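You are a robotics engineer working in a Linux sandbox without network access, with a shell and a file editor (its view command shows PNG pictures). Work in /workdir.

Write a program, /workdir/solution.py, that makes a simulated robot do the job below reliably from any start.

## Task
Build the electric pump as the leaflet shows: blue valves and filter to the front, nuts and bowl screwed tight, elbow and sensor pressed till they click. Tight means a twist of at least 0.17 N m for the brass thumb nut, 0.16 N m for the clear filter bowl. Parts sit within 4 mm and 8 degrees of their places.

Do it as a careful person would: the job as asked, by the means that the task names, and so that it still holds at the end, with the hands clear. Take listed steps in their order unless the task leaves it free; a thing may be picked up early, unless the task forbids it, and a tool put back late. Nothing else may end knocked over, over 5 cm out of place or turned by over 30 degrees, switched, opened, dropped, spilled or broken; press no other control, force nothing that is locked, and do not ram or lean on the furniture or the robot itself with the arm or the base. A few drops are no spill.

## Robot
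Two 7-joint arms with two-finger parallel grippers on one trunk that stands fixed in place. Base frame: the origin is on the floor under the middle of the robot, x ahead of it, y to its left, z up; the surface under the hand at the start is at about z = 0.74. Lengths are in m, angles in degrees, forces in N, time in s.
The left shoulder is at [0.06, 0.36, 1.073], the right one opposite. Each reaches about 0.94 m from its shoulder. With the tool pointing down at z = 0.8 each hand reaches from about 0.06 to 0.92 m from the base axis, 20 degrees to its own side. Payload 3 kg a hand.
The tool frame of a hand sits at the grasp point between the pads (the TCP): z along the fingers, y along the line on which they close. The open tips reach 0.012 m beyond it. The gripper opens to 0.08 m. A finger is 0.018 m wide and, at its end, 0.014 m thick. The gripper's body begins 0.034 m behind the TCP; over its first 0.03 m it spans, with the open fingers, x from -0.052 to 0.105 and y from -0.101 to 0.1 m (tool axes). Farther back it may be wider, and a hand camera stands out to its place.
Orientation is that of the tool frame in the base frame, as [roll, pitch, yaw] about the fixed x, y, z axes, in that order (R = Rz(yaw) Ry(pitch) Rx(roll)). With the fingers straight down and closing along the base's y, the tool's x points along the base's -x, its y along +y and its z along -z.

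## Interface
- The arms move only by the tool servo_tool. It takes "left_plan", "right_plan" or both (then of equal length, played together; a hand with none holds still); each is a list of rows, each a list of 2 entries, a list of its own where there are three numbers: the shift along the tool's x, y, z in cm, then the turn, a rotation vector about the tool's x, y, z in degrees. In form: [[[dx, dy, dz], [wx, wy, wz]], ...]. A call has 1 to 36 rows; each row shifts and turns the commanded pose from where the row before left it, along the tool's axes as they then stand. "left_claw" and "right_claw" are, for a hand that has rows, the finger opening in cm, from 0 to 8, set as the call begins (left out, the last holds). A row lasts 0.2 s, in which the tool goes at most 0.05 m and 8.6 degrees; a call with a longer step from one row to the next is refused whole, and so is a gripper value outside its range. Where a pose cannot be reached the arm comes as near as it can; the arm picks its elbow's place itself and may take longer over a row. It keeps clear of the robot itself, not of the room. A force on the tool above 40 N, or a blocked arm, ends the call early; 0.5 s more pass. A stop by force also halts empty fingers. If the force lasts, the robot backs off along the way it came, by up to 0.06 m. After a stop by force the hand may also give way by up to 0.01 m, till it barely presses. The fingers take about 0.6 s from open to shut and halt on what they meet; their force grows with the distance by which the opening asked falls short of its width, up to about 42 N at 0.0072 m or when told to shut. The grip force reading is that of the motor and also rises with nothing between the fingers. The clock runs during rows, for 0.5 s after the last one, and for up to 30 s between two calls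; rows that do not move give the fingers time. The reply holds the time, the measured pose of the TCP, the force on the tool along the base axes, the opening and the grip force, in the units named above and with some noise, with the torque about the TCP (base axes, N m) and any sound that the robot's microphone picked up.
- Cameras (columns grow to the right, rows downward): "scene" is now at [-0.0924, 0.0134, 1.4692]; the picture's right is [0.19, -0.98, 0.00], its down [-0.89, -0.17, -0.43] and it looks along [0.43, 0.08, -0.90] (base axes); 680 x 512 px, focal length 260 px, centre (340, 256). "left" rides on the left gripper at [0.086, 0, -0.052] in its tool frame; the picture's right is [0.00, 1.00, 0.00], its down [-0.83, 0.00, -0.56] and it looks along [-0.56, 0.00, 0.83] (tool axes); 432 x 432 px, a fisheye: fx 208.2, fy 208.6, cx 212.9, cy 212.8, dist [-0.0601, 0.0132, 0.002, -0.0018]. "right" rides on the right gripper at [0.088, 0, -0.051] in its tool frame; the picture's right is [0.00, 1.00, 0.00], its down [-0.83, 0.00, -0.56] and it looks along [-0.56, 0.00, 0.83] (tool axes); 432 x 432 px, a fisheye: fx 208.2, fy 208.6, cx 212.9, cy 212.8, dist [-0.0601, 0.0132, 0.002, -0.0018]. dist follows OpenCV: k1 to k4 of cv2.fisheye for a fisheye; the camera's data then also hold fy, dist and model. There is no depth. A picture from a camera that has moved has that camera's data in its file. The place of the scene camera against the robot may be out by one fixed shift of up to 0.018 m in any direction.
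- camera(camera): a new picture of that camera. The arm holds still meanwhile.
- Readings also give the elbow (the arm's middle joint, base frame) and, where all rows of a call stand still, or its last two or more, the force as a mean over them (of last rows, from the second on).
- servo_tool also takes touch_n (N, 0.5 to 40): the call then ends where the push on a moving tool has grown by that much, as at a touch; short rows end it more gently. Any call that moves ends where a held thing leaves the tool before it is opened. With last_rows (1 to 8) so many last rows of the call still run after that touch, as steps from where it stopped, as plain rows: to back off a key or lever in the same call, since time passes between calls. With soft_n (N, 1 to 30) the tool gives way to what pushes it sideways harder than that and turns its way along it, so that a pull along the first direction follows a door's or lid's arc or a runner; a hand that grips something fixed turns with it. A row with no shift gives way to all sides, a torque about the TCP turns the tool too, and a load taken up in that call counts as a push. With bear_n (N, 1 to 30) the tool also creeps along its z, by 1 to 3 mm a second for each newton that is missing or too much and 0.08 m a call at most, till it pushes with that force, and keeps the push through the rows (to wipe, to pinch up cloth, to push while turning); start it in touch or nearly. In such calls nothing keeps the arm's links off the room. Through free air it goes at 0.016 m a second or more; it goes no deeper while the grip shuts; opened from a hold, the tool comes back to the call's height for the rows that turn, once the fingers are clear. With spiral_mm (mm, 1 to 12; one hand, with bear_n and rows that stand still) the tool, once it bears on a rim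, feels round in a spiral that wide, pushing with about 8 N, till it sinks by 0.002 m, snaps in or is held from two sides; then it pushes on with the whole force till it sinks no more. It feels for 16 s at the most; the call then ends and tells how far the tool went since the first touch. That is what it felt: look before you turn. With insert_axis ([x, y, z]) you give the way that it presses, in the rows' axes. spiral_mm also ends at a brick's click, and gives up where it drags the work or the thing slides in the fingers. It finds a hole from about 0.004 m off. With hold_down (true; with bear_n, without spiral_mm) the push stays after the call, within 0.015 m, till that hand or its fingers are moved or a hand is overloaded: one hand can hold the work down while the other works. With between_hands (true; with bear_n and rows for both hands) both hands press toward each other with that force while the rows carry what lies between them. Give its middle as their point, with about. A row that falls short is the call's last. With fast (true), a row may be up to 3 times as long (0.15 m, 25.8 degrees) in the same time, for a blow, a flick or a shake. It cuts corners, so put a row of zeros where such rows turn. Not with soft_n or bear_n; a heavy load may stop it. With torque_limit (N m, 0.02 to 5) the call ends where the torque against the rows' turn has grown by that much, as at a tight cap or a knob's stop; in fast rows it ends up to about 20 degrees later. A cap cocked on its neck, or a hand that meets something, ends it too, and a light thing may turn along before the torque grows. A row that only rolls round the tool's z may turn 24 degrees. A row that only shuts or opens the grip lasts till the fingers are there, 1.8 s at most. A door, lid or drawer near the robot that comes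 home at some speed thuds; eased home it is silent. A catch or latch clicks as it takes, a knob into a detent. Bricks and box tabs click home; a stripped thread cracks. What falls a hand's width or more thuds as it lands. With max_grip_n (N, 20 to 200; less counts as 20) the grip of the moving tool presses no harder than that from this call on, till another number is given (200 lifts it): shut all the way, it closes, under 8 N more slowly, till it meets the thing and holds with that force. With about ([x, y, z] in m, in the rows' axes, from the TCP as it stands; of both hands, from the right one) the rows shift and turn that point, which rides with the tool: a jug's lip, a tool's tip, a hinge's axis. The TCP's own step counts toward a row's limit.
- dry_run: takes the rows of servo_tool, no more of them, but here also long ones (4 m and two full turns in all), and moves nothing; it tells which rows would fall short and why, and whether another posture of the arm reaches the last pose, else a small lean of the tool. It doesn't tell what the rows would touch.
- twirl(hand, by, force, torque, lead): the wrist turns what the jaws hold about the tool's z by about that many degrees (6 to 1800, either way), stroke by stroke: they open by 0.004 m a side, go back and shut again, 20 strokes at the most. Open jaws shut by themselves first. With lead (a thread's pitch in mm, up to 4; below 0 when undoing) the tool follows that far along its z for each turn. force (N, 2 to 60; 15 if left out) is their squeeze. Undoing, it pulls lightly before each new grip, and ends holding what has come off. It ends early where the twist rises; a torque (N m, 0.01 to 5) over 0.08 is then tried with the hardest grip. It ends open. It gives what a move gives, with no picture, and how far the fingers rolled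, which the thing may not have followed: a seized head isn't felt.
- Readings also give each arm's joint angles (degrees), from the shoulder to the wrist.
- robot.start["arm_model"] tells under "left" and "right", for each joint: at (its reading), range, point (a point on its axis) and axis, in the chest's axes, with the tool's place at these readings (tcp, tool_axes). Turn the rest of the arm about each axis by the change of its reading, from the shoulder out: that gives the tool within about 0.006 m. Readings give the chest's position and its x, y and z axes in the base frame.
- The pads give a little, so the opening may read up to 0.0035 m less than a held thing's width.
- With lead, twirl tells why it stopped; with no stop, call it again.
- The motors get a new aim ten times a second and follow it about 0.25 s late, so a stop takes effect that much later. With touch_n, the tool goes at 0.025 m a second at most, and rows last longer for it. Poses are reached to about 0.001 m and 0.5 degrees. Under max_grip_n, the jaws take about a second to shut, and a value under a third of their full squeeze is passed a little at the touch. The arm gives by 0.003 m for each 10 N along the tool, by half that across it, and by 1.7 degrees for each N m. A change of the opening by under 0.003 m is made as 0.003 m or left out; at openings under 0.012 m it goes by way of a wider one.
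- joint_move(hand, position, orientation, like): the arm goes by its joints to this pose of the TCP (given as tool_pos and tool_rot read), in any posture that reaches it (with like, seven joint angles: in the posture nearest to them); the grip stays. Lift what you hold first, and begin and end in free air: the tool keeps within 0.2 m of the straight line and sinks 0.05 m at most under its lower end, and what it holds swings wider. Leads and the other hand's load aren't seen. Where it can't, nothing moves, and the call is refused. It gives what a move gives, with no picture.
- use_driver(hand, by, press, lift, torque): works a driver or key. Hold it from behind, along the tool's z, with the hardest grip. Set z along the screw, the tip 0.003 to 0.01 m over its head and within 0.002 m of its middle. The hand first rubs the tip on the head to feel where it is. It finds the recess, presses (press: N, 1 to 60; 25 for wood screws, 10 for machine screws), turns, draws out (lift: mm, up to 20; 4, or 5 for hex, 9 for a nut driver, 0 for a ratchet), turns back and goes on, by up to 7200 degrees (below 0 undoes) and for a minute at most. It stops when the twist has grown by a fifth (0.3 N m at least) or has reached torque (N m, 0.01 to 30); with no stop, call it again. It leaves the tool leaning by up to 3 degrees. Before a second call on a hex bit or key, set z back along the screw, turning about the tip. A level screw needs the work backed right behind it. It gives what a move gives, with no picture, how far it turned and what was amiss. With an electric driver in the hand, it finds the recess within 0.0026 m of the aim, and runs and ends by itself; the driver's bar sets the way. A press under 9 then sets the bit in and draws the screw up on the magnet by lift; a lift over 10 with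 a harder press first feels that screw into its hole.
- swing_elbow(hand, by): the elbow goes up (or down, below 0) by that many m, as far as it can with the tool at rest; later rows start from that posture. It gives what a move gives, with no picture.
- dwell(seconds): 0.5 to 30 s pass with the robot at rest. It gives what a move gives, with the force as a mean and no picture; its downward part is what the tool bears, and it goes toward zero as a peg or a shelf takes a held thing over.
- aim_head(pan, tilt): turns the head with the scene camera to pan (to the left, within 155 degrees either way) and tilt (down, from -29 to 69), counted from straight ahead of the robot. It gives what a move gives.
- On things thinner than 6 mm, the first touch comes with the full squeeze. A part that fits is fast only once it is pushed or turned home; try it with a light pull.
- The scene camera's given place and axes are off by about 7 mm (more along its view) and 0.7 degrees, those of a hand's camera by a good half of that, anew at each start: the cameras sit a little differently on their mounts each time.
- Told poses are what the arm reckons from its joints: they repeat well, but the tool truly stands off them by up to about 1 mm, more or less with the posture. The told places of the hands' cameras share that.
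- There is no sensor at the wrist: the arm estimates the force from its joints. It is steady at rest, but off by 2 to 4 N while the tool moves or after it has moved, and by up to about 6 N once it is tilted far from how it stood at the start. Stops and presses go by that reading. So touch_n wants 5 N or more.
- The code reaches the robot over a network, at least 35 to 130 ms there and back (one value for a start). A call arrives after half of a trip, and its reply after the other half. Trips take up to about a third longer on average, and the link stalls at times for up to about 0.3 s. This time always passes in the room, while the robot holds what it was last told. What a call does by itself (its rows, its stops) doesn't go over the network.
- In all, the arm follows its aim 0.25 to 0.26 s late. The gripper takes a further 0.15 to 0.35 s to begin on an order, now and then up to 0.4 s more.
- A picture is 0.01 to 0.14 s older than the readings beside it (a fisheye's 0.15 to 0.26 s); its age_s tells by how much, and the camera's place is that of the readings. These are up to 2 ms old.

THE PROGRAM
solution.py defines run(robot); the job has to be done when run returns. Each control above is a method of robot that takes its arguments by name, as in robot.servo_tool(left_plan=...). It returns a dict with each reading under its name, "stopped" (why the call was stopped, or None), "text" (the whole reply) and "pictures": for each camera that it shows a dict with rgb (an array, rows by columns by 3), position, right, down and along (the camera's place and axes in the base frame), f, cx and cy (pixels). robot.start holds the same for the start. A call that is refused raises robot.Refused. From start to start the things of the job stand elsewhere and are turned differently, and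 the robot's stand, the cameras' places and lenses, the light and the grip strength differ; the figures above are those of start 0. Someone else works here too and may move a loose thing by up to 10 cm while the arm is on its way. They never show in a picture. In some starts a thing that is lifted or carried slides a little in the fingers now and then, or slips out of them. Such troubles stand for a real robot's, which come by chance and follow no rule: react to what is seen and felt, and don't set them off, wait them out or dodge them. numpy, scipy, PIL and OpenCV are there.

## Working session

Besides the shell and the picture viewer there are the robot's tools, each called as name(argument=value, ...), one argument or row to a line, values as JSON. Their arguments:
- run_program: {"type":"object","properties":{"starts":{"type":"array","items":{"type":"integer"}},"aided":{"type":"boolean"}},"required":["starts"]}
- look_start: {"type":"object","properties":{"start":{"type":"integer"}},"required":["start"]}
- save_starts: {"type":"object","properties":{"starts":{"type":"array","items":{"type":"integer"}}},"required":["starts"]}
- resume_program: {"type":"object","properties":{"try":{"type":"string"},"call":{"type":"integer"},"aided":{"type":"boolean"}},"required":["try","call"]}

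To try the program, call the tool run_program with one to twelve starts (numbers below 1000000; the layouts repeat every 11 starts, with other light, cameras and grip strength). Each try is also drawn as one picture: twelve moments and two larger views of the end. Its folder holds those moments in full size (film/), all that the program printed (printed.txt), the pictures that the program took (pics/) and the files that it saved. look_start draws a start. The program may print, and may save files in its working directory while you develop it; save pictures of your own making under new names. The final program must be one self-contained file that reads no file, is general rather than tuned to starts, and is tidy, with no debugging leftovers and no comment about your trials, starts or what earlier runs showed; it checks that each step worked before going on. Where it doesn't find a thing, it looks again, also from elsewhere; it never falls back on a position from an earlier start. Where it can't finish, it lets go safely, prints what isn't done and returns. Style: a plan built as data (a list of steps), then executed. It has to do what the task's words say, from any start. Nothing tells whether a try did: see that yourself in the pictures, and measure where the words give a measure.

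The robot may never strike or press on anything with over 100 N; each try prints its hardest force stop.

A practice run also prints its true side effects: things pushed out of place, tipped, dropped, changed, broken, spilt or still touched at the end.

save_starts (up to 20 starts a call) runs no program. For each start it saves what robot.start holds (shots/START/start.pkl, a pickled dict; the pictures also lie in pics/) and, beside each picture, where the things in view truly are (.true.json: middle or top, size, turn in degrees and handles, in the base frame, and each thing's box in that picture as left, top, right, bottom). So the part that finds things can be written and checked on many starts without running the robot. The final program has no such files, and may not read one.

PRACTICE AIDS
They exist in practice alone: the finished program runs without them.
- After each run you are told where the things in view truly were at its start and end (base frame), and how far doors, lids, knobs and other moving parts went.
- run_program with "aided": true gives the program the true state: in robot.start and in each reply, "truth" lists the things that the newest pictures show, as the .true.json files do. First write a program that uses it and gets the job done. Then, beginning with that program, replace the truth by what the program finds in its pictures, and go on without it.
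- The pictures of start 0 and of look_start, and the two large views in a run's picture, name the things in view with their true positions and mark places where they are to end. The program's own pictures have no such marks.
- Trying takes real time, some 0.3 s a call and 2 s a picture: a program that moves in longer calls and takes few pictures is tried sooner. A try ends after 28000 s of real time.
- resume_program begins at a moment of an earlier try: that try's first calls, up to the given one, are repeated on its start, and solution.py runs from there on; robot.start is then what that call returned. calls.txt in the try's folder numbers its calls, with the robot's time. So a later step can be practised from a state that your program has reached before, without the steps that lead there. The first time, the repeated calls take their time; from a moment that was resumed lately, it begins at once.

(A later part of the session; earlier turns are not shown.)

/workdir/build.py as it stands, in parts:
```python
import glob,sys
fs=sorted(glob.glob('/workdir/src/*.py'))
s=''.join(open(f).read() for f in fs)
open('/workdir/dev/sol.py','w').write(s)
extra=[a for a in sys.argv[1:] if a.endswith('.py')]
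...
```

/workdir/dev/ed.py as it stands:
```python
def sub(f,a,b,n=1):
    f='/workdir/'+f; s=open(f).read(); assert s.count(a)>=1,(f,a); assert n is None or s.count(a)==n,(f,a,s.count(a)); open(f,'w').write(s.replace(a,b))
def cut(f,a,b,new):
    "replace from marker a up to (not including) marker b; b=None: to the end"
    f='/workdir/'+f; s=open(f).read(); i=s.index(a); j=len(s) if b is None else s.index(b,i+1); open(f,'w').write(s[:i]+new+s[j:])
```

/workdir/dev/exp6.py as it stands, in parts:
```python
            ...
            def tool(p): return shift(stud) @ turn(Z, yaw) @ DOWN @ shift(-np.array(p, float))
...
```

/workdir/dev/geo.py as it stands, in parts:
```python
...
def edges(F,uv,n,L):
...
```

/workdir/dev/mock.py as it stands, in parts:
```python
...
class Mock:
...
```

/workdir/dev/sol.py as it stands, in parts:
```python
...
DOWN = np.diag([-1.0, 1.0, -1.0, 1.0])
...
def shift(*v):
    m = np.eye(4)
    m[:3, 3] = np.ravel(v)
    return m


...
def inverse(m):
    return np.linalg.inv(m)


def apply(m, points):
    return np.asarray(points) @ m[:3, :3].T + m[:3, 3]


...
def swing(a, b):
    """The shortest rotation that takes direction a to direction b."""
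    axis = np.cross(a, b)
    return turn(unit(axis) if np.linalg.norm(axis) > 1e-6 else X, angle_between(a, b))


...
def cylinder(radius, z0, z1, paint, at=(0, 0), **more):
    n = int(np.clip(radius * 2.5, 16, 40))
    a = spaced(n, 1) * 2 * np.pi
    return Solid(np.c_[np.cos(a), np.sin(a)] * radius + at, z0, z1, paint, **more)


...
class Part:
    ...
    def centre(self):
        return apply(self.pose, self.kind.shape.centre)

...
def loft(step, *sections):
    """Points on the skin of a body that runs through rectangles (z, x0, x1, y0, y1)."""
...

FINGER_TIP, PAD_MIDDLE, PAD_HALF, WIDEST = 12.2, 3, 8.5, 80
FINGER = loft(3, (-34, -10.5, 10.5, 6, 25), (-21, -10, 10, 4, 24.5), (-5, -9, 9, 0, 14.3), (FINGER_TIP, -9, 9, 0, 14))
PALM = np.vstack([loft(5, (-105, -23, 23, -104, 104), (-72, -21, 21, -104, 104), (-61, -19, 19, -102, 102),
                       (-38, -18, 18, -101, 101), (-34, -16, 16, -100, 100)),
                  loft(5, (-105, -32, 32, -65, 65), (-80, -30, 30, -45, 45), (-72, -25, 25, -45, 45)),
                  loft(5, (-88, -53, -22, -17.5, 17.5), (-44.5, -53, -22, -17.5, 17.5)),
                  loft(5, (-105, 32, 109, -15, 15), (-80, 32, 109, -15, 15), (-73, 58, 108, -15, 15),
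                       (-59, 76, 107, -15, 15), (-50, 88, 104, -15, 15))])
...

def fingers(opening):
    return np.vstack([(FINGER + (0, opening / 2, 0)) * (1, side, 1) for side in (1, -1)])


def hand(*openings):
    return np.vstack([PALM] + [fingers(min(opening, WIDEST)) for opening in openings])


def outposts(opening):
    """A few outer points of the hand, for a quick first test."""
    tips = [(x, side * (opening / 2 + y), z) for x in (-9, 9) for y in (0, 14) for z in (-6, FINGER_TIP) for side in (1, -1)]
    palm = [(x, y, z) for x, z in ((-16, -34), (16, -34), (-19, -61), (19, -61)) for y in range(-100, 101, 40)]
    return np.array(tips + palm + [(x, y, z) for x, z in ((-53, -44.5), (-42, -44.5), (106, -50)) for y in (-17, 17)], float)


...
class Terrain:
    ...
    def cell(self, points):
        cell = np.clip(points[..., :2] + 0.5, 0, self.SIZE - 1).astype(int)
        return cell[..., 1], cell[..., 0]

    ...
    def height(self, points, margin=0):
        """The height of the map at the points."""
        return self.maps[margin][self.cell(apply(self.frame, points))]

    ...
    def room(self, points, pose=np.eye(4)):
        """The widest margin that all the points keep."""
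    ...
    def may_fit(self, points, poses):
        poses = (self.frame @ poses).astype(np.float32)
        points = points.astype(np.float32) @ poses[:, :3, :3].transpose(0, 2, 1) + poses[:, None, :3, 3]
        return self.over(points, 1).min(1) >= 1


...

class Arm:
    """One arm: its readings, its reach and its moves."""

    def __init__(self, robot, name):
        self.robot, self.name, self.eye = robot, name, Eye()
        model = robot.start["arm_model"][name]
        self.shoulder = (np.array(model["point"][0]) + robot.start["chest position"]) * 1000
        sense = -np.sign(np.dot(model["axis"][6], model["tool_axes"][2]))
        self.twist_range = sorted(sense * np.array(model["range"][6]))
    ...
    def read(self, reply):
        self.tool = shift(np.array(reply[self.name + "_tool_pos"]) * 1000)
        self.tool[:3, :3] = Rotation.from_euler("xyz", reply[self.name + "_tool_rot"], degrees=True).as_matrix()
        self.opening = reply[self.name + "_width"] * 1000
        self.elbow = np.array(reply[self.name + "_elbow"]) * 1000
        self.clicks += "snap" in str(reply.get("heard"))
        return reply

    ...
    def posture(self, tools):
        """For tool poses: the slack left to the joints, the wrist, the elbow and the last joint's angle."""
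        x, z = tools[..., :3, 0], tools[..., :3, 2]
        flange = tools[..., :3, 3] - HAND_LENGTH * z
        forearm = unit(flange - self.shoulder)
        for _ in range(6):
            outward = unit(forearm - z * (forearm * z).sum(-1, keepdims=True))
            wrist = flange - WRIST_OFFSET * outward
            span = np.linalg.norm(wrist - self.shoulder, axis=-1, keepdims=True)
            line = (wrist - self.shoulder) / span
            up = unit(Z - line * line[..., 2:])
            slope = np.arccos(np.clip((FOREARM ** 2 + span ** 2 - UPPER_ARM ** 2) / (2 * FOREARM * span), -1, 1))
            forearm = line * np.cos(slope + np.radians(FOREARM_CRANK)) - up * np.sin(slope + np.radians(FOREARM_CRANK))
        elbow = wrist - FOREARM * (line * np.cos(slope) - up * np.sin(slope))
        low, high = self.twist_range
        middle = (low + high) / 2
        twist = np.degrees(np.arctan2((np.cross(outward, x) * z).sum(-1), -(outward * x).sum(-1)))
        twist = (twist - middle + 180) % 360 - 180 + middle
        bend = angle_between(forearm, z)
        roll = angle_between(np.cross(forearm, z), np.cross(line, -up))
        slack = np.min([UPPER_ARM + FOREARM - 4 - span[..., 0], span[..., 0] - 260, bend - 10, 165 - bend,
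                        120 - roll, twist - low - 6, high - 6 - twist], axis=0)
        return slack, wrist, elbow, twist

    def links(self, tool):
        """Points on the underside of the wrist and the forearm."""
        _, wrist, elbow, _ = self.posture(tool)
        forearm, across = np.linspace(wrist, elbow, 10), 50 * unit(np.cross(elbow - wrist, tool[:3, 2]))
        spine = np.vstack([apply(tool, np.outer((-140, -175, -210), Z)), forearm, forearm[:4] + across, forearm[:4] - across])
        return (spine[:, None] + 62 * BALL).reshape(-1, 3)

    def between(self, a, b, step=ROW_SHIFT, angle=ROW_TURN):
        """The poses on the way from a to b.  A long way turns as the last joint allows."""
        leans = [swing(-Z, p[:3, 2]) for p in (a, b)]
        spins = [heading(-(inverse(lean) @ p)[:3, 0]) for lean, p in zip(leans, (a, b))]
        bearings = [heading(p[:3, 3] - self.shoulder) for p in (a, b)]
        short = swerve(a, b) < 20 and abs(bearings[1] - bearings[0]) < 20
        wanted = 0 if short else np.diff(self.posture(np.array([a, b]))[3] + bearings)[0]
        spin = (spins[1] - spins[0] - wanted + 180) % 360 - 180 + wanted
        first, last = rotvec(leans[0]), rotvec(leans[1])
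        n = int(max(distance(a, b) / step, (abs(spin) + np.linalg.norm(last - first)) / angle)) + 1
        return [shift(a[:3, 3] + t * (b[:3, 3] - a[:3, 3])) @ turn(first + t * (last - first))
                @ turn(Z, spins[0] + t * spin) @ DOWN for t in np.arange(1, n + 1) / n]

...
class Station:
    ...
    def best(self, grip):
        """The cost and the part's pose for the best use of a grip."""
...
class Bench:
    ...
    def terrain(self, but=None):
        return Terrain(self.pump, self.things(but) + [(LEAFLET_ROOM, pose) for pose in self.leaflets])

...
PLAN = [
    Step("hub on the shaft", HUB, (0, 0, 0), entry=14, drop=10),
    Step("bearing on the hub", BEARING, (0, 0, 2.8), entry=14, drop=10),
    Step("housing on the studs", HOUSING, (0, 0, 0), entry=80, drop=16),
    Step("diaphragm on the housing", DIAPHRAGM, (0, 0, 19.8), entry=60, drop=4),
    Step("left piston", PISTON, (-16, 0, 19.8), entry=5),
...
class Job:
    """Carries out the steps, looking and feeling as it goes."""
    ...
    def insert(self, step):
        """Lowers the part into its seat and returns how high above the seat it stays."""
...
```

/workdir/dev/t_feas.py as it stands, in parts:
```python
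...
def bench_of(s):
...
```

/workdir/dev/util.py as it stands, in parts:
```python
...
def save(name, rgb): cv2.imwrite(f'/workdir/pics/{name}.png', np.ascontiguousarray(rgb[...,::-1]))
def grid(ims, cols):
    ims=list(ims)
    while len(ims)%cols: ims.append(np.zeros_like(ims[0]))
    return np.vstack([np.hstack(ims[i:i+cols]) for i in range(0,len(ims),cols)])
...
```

View /workdir/pics/arm.png

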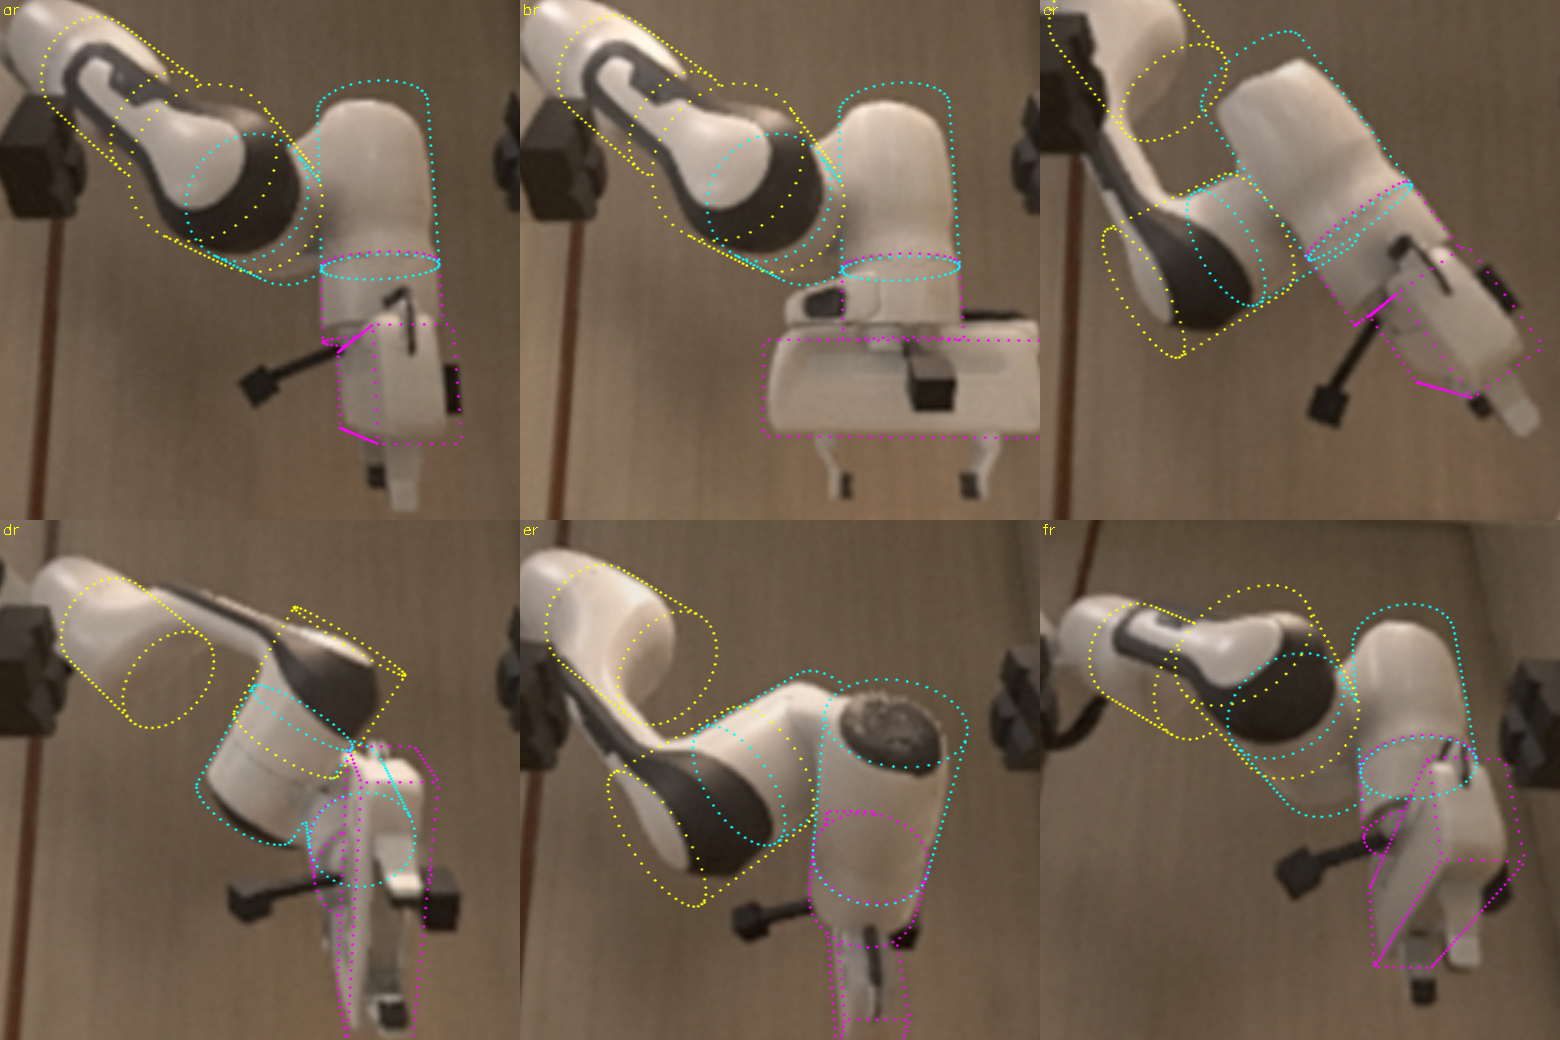

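```bash
cd /workdir; export OMP_NUM_THREADS=1 OPENBLAS_NUM_THREADS=1; cat > /tmp/e.py <<'EOF'
import sys,re; sys.path.insert(0,'/workdir/dev')
from ed import *
cut('src/d_room.py','BALL =','def fingers','''WRIST = np.vstack([tube(46, (88, 0, -82), (88, 0, 106)), tube(50, (0, -48, 0), (0, 124, 0))])
SLEEVE = np.vstack([tube(40, (0, 84, 0), (-220, 50, 0)), tube(56, (-150, 0, 0), (-400, 0, 0))])


''')
sub('src/d_room.py','''FINGER_TIP, PAD_MIDDLE''','''def tube(radius, a, b):
    """Points on the skin of a cylinder between two points."""
    way = np.subtract(b, a)
    skin = cylinder(radius, 0, np.linalg.norm(way), None, step=10, lines="bt")
    return apply(shift(a) @ swing(Z, way), np.vstack([skin.skin[:, :3], skin.edges[:, :3]]))


FINGER_TIP, PAD_MIDDLE''')
sub('src/d_room.py','''                  loft(5, (-88, -53''','''                  loft(8, (-142, -24, 24, 40, 95), (-105, -24, 24, 40, 95)),
                  loft(5, (-88, -53''')
sub('src/e_arm.py','''class Arm:''','''Posture = collections.namedtuple("Posture", "slack wrist outward forearm elbow twist")


class Arm:''')
sub('src/e_arm.py','''"""For tool poses: the slack left to the joints, the wrist, the elbow and the last joint's angle."""''','''"""How the arm stands for tool poses when its elbow is up, and the slack that is left to the joints."""''')
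sub('src/e_arm.py','return slack, wrist, elbow, twist','return Posture(slack, wrist, outward, forearm, elbow, twist)')
cut('src/e_arm.py','    def links','    def between','''    def slack(self, tools):
        return self.posture(tools).slack

    def links(self, tool):
        """Points on the wrist and the forearm."""
        posture = self.posture(tool)
        hinge = np.cross(tool[:3, 2], posture.outward)
        return posture.wrist + np.vstack([points @ [axis, hinge, np.cross(axis, hinge)]
                                          for points, axis in ((WRIST, posture.outward), (SLEEVE, posture.forearm))])

''')
import glob
for f in glob.glob('/workdir/src/*.py')+['/workdir/dev/t_touch.py']:
    s=open(f).read()
    s=re.sub(r'\.posture\(((?:[^()]|\((?:[^()]|\([^()]*\))*\))*)\)\[0\]',r'.slack(\1)',s)
    s=re.sub(r'(\.posture\((?:[^()]|\((?:[^()]|\([^()]*\))*\))*\))\[2\]',r'\1.elbow',s)
    s=re.sub(r'(\.posture\((?:[^()]|\((?:[^()]|\([^()]*\))*\))*\))\[3\]',r'\1.twist',s)
    open(f,'w').write(s)
EOF
python3 /tmp/e.py; grep -n "posture(" src/*.py; python3 build.py --lib; cd dev; python3 -c "
from sol import *
print(len(WRIST),len(SLEEVE),len(PALM),len(FINGER))"; time python3 t_touch.py; python3 t_feas.py 1 2 3 5 7 9
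```

```text
src/e_arm.py:42:    def posture(self, tools):
src/e_arm.py:67:        return self.posture(tools).slack
src/e_arm.py:71:        posture = self.posture(tool)
src/e_arm.py:82:        wanted = 0 if short else np.diff(self.posture(np.array([a, b])).twist + bearings)[0]
src/i_job.py:55:        sag = arm.posture(arm.tool).elbow[2] - arm.elbow[2]
1898 2338 4288 486
1 bearing 80l 614/317/29 [  0   0 310] | 80r 0/0/0  | 0l 499/193/1 [-10 -10 330] | 0r 0/0/0 
1 diaphragm 80l 453/410/251 [-20   0 270] | 80r 228/183/179 [-30   0  10] | 0l 240/216/146 [-20 -20   0] | 0r 131/93/89 [-30   0  10]
0 housing 80l 2260/1498/1477 [ 0  0 30] | 80r 2559/1846/1823 [0 0 0] | 0l 862/592/581 [-10   0   0] | 0r 1224/883/872 [0 0 0]
2 bearing 80l 107/7/0  | 80r 7/0/0  | 0l 20/0/0  | 0r 0/0/0 
2 diaphragm 80l 0/0/0  | 80r 132/89/83 [-30   0 330] | 0l 0/0/0  | 0r 32/17/17 [ 40   0 180]
3 bearing 80l 0/0/0  | 80r 13/0/0  | 0l 0/0/0  | 0r 0/0/0 
3 piston 80l 531/113/6 [  0 -10 210] | 80r 149/22/16 [-20   0   0] | 0l 156/38/0  | 0r 56/9/5 [ 20 -20 190]
1 valve plate 80l 2483/1931/1730 [  0   0 190] | 80r 0/0/0  | 0l 1215/930/898 [0 0 0] | 0r 0/0/0 
5 piston 80l 191/30/0  | 80r 43/3/1 [  0 -50 160] | 0l 39/2/0  | 0r 14/0/0 
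7 piston 80l 119/50/23 [ 0  0 50] | 80r 113/38/21 [ 0  0 50] | 0l 37/8/2 [ 0 30 40] | 0r 30/6/2 [ 0 30 40]
9 bearing 80l 0/0/0  | 80r 120/49/45 [-30   0  20] | 0l 0/0/0  | 0r 19/8/8 [-20  20 350]
9 valve plate 80l 828/278/1 [-10   0 220] | 80r 55/6/1 [ 40   0 200] | 0l 387/140/0  | 0r 1/1/0 
5 hub 80l 589/496/496 [-20   0 240] | 80r 2816/2157/1987 [ 0  0 30] | 0l 333/288/288 [-20 -10 320] | 0r 1647/1244/1151 [0 0 0]
2 [744. 110.] ['bearing[42. 93.] NONE', 'diaphragm[166. 144.] NONE']
1 [694. 209.] ['bearing[ 41. 156.] NONE', 'diaphragm[196. 152.] NONE', 'valve plate[-182.  -20.] NONE']
3 [694. 110.] ['bearing[357. 207.] NONE', 'piston[ 37. 109.] NONE']
5 [694. 109.] ['hub[411. -98.] NONE', 'diaphragm[202. 146.] NONE', 'piston[18. 98.] NONE']
7 [495. 160.] ['piston[-8. 97.] NONE']
9 [695. 110.] ['bearing[249. 197.] NONE', 'valve plate[ 22. 133.] NONE']
real	0m12.460s
user	0m23.448s
sys	0m0.223s
```

```bash
cd /workdir/dev; export OMP_NUM_THREADS=1 OPENBLAS_NUM_THREADS=1; cat > t_touch2.py <<'EOF'
from t_feas import *
CASES=[(2,'bearing',(42,93),12),(3,'bearing',(357,207),12),(5,'piston',(18,98),6),(9,'valve plate',(22,133),20),(3,'piston',(37,109),6),(1,'bearing',(41,156),12)]
def go(case):
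    l,name,at,rad=case; b=bench_of(308+l); arms=Job(mock.Mock(0)).arms
    part=min((p for p in b.loose if p.kind.name==name),key=lambda p:np.linalg.norm(apply(inverse(b.pump),p.centre)[:2]-at))
    for st in PLAN:
        if st.kind is part.kind: break
        q=next((p for p in b.loose if p.kind is st.kind),None)
        if q: b.loose.remove(q); b.built.append(Part(st.kind,b.pump@shift(st.seat)))
    ter=b.terrain(part); top=np.r_[part.centre[:2],apply(part.pose,part.kind.shape.corners)[:,2].max()]
    rng=np.random.default_rng(0); N=400000; out=[]
    par=np.c_[rng.uniform(-65,65,N),rng.uniform(-60,60,N),rng.uniform(0,360,N),rng.uniform(-rad,rad,(N,2)),rng.choice([0,80,80,80],N)]; par=par[np.hypot(*par[:,3:5].T)<rad]
    R=Rotation.from_euler('yxz',par[:,:3],degrees=True).as_matrix()@DOWN[:3,:3]
    tips=np.array([(x,s*y,FINGER_TIP) for x in (-9,9) for y in (0,14) for s in (1,-1)])[None]+np.array([(0,s,0) for x in (-9,9) for y in (0,14) for s in (1,-1)])[None]*par[:,5,None,None]/2
    P=tips@R.transpose(0,2,1); low=P[np.arange(len(P)),P[:,:,2].argmin(1)]
    tools=np.tile(np.eye(4),(len(P),1,1)); tools[:,:3,:3]=R; tools[:,:3,3]=top+np.c_[par[:,3:5],np.zeros(len(P))]-low
    im=np.clip((ter.maps[0]-ter.table)*3+60,0,255).astype(np.uint8); im=cv2.cvtColor(im,cv2.COLOR_GRAY2RGB); best=None
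    for arm in arms:
        k=np.flatnonzero(arm.slack(tools)>0); k=np.concatenate([k[par[k,5]==o][ter.may_fit(outposts(o),tools[k[par[k,5]==o]])] for o in (0,80)]); n0=len(k); k=k[:4000]
        H={o:hand(o) for o in (0,80)}
        res=[(min(ter.room(PALM,tools[i]),ter.room(H[par[i,5]],tools[i])+3),i) for i in k]; res=[(min(r,ter.room(arm.links(tools[i]))),i) for r,i in res if r>=2]
        res.sort(key=lambda r:(-r[0],-abs(tools[r[1]][2,2])))
        out.append(f'{arm.name} {n0} {collections.Counter(r for r,_ in res).most_common()} {par[res[0][1]].round() if res else ""} slack {arm.slack(tools[res[0][1]]).round() if res else ""}')
        if res and (best is None or res[0][0]>best[0]): best=res[0][0],arm,tools[res[0][1]],H[par[res[0][1],5]]
    if best:
        for pts,c in ((best[1].links(best[2]),(0,160,255)),(apply(best[2],best[3]),(255,80,0))):
            y,x=ter.cell(apply(ter.frame,pts)); im[y,x]=c
    y,x=ter.cell(apply(ter.frame,apply(part.pose,part.kind.shape.skin[:,:3]))); im[y,x]=(0,255,0)
    print(l,name,' | '.join(out),flush=True); x0=int(at[0]+620-250)
    return im[::-1,x0:x0+500][:440]
if __name__=='__main__':
    import multiprocessing as mp
    with mp.Pool(2) as P: save('touch',grid(P.map(go,CASES,1),3))
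EOF
time python3 t_touch2.py
```

```text
3 bearing left 0 []  slack  | right 452 [(2, 7), (5, 3), (3, 3), (0, 2)] [-10.   3.  42.  -9.   4.  80.] slack 0.0
2 bearing left 4766 [(0, 123), (1, 33), (2, 12)] [ 13.   4. 160.  -8.  -8.  80.] slack 3.0 | right 335 []  slack 
5 piston left 8831 [(0, 305), (1, 85), (3, 62), (2, 53), (5, 36), (8, 6)] [ -2.   6. 190.  -5.   1.  80.] slack 5.0 | right 2073 [(3, 57), (2, 33), (5, 28), (0, 10), (8, 2), (1, 1)] [ 19.   1. 193.   1.  -1.  80.] slack 0.0
9 valve plate left 37948 [(0, 1265), (1, 133), (3, 21), (2, 14), (5, 13), (8, 9)] [ -3.  -1. 198. -16.  10.   0.] slack 6.0 | right 2115 [(0, 188), (8, 27), (5, 26), (3, 26), (2, 13), (1, 8), (11, 7), (14, 4)] [ 34.   2. 201.   3. -13.  80.] slack 1.0
3 piston left 23641 [(0, 686), (1, 148), (3, 54), (2, 51), (5, 35), (8, 9)] [ -3.   1. 152.  -4.  -2.   0.] slack 1.0 | right 6295 [(5, 176), (3, 173), (2, 106), (8, 51), (0, 42), (1, 11), (11, 9)] [ 17.   1. 181.  -4.   1.  80.] slack 5.0
1 bearing left 29398 [(0, 1248), (1, 167), (3, 38), (2, 34), (5, 28), (8, 8)] [  3.   1.  51. -12.  -0.   0.] slack 3.0 | right 0 []  slack 
real	0m23.226s
user	0m40.576s
sys	0m2.049s
```

View /workdir/pics/touch.png

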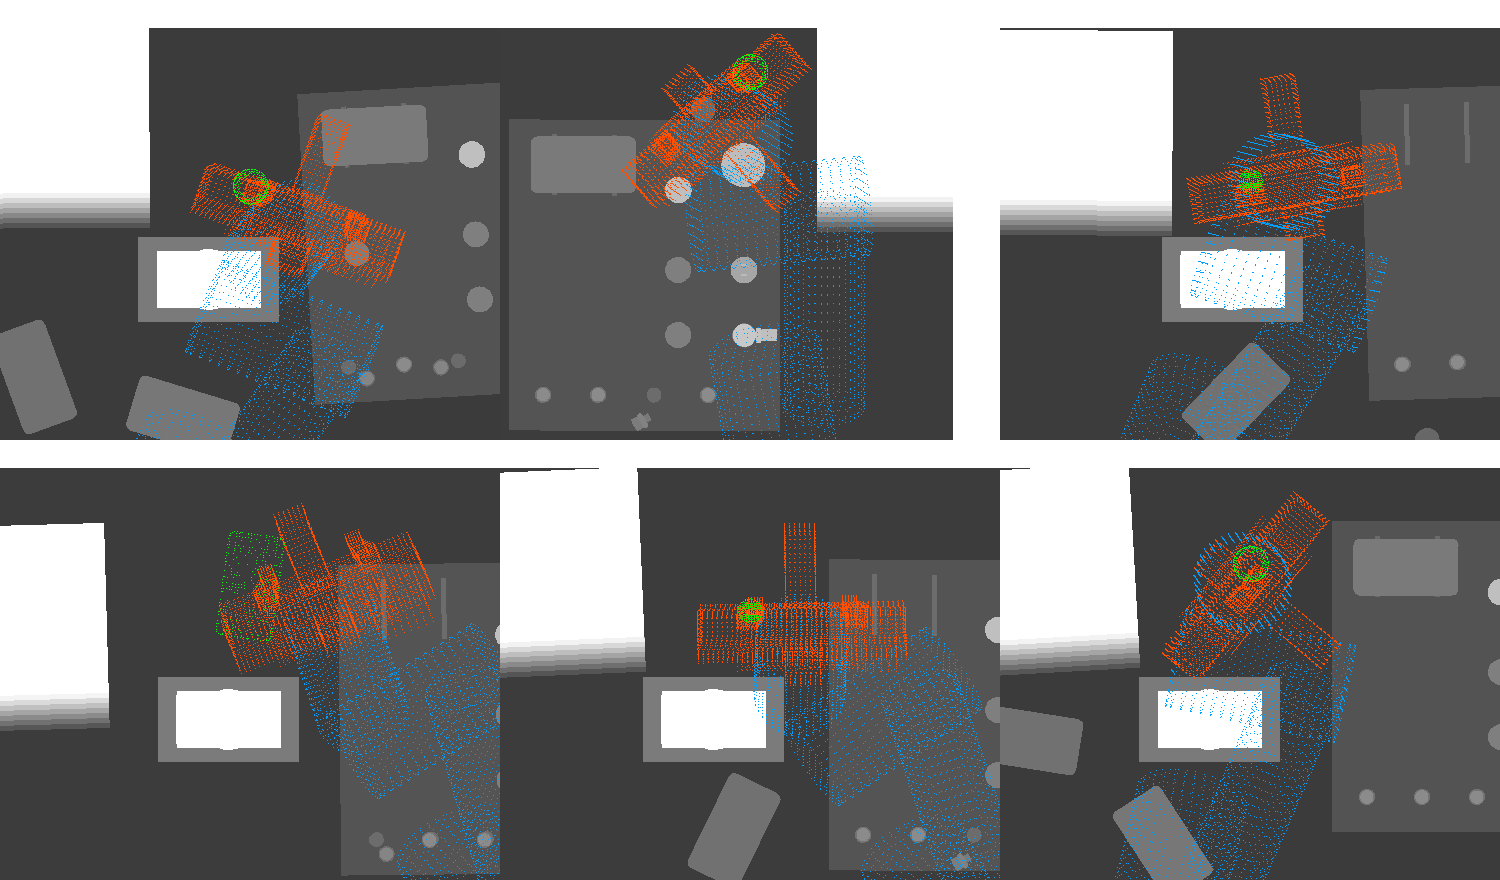

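```bash
cd /workdir/dev; export OMP_NUM_THREADS=1 OPENBLAS_NUM_THREADS=1; cat > t_region.py <<'EOF'
from t_feas import *
CASES=[(2,'bearing',(42,93),35),(1,'bearing',(41,156),35),(5,'piston',(18,98),24),(3,'piston',(37,109),24),(7,'piston',(-8,97),24),(3,'bearing',(357,207),35)]
def go(case):
    l,name,at,w=case; b=bench_of(308+l); arms=Job(mock.Mock(0)).arms
    part=min((p for p in b.loose if p.kind.name==name),key=lambda p:np.linalg.norm(apply(inverse(b.pump),p.centre)[:2]-at))
    for st in PLAN:
        if st.kind is part.kind: break
        q=next((p for p in b.loose if p.kind is st.kind),None)
        if q: b.loose.remove(q); b.built.append(Part(st.kind,b.pump@shift(st.seat)))
    ter=b.terrain(part); rng=np.random.default_rng(0); H=hand(w,w+6)[::2]
    par=np.array([(t,0,s) for t in range(-55,56,5) for s in range(0,360,5)],float)
    R=Rotation.from_euler('yxz',par,degrees=True).as_matrix()@DOWN[:3,:3]; low=(fingers(w)[::1]@R.transpose(0,2,1))[:,:,2].min(1)
    im=np.clip((ter.maps[0]-ter.table)*3+60,0,255).astype(np.uint8); im=cv2.cvtColor(im,cv2.COLOR_GRAY2RGB)
    for x in range(at[0]-70,at[0]+71,10):
      for y in range(at[1]-60,min(at[1]+100,235),10):
        c=apply(b.pump,(x,y,-101)); 
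        if ter.height(apply(part.pose,part.kind.shape.corners)-part.centre+c).max()>ter.table+1: continue
        tools=np.tile(np.eye(4),(len(R),1,1)); tools[:,:3,:3]=R; tools[:,:3,3]=c+np.outer(2.2-low,Z)-R[:,:,2]*(1,1,0)*7
        tools=tools[ter.may_fit(outposts(w+6),tools)]; best=[]
        for arm in arms:
            T=tools[arm.slack(tools)>0] if len(tools) else []; r=-1
            for t in T[::max(1,len(T)//60)]:
                q=ter.room(PALM[::2],t)
                if q>max(r,0) and ter.room(H,t)>=1: r=max(r,min(q,ter.room(arm.links(t)[::2])))
            best.append(r)
        yy,xx=ter.cell(apply(ter.frame,c))
        for k,r in enumerate(best): im[yy-3:yy+4,xx-3+4*k:xx+4*k]={-1:(0,0,0),0:(90,0,0),1:(255,0,0),2:(255,0,0),3:(255,160,0),5:(255,255,0)}.get(r,(0,255,0))
    y,x=ter.cell(apply(ter.frame,part.centre)); cv2.circle(im,(int(x),int(y)),w//2,(0,200,255))
    x0=int(at[0]+620-125); im=cv2.resize(im[::-1,x0:x0+250][20:300],None,fx=2,fy=2,interpolation=0); cv2.putText(im,f'{l} {name}',(5,20),0,.6,(255,0,255),2)
    return im
if __name__=='__main__':
    import multiprocessing as mp
    with mp.Pool(2) as P: save('touch',grid(P.map(go,CASES,1),3))
EOF
time python3 t_region.py
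```

```text
real	0m15.748s
user	0m27.425s
sys	0m0.416s
```

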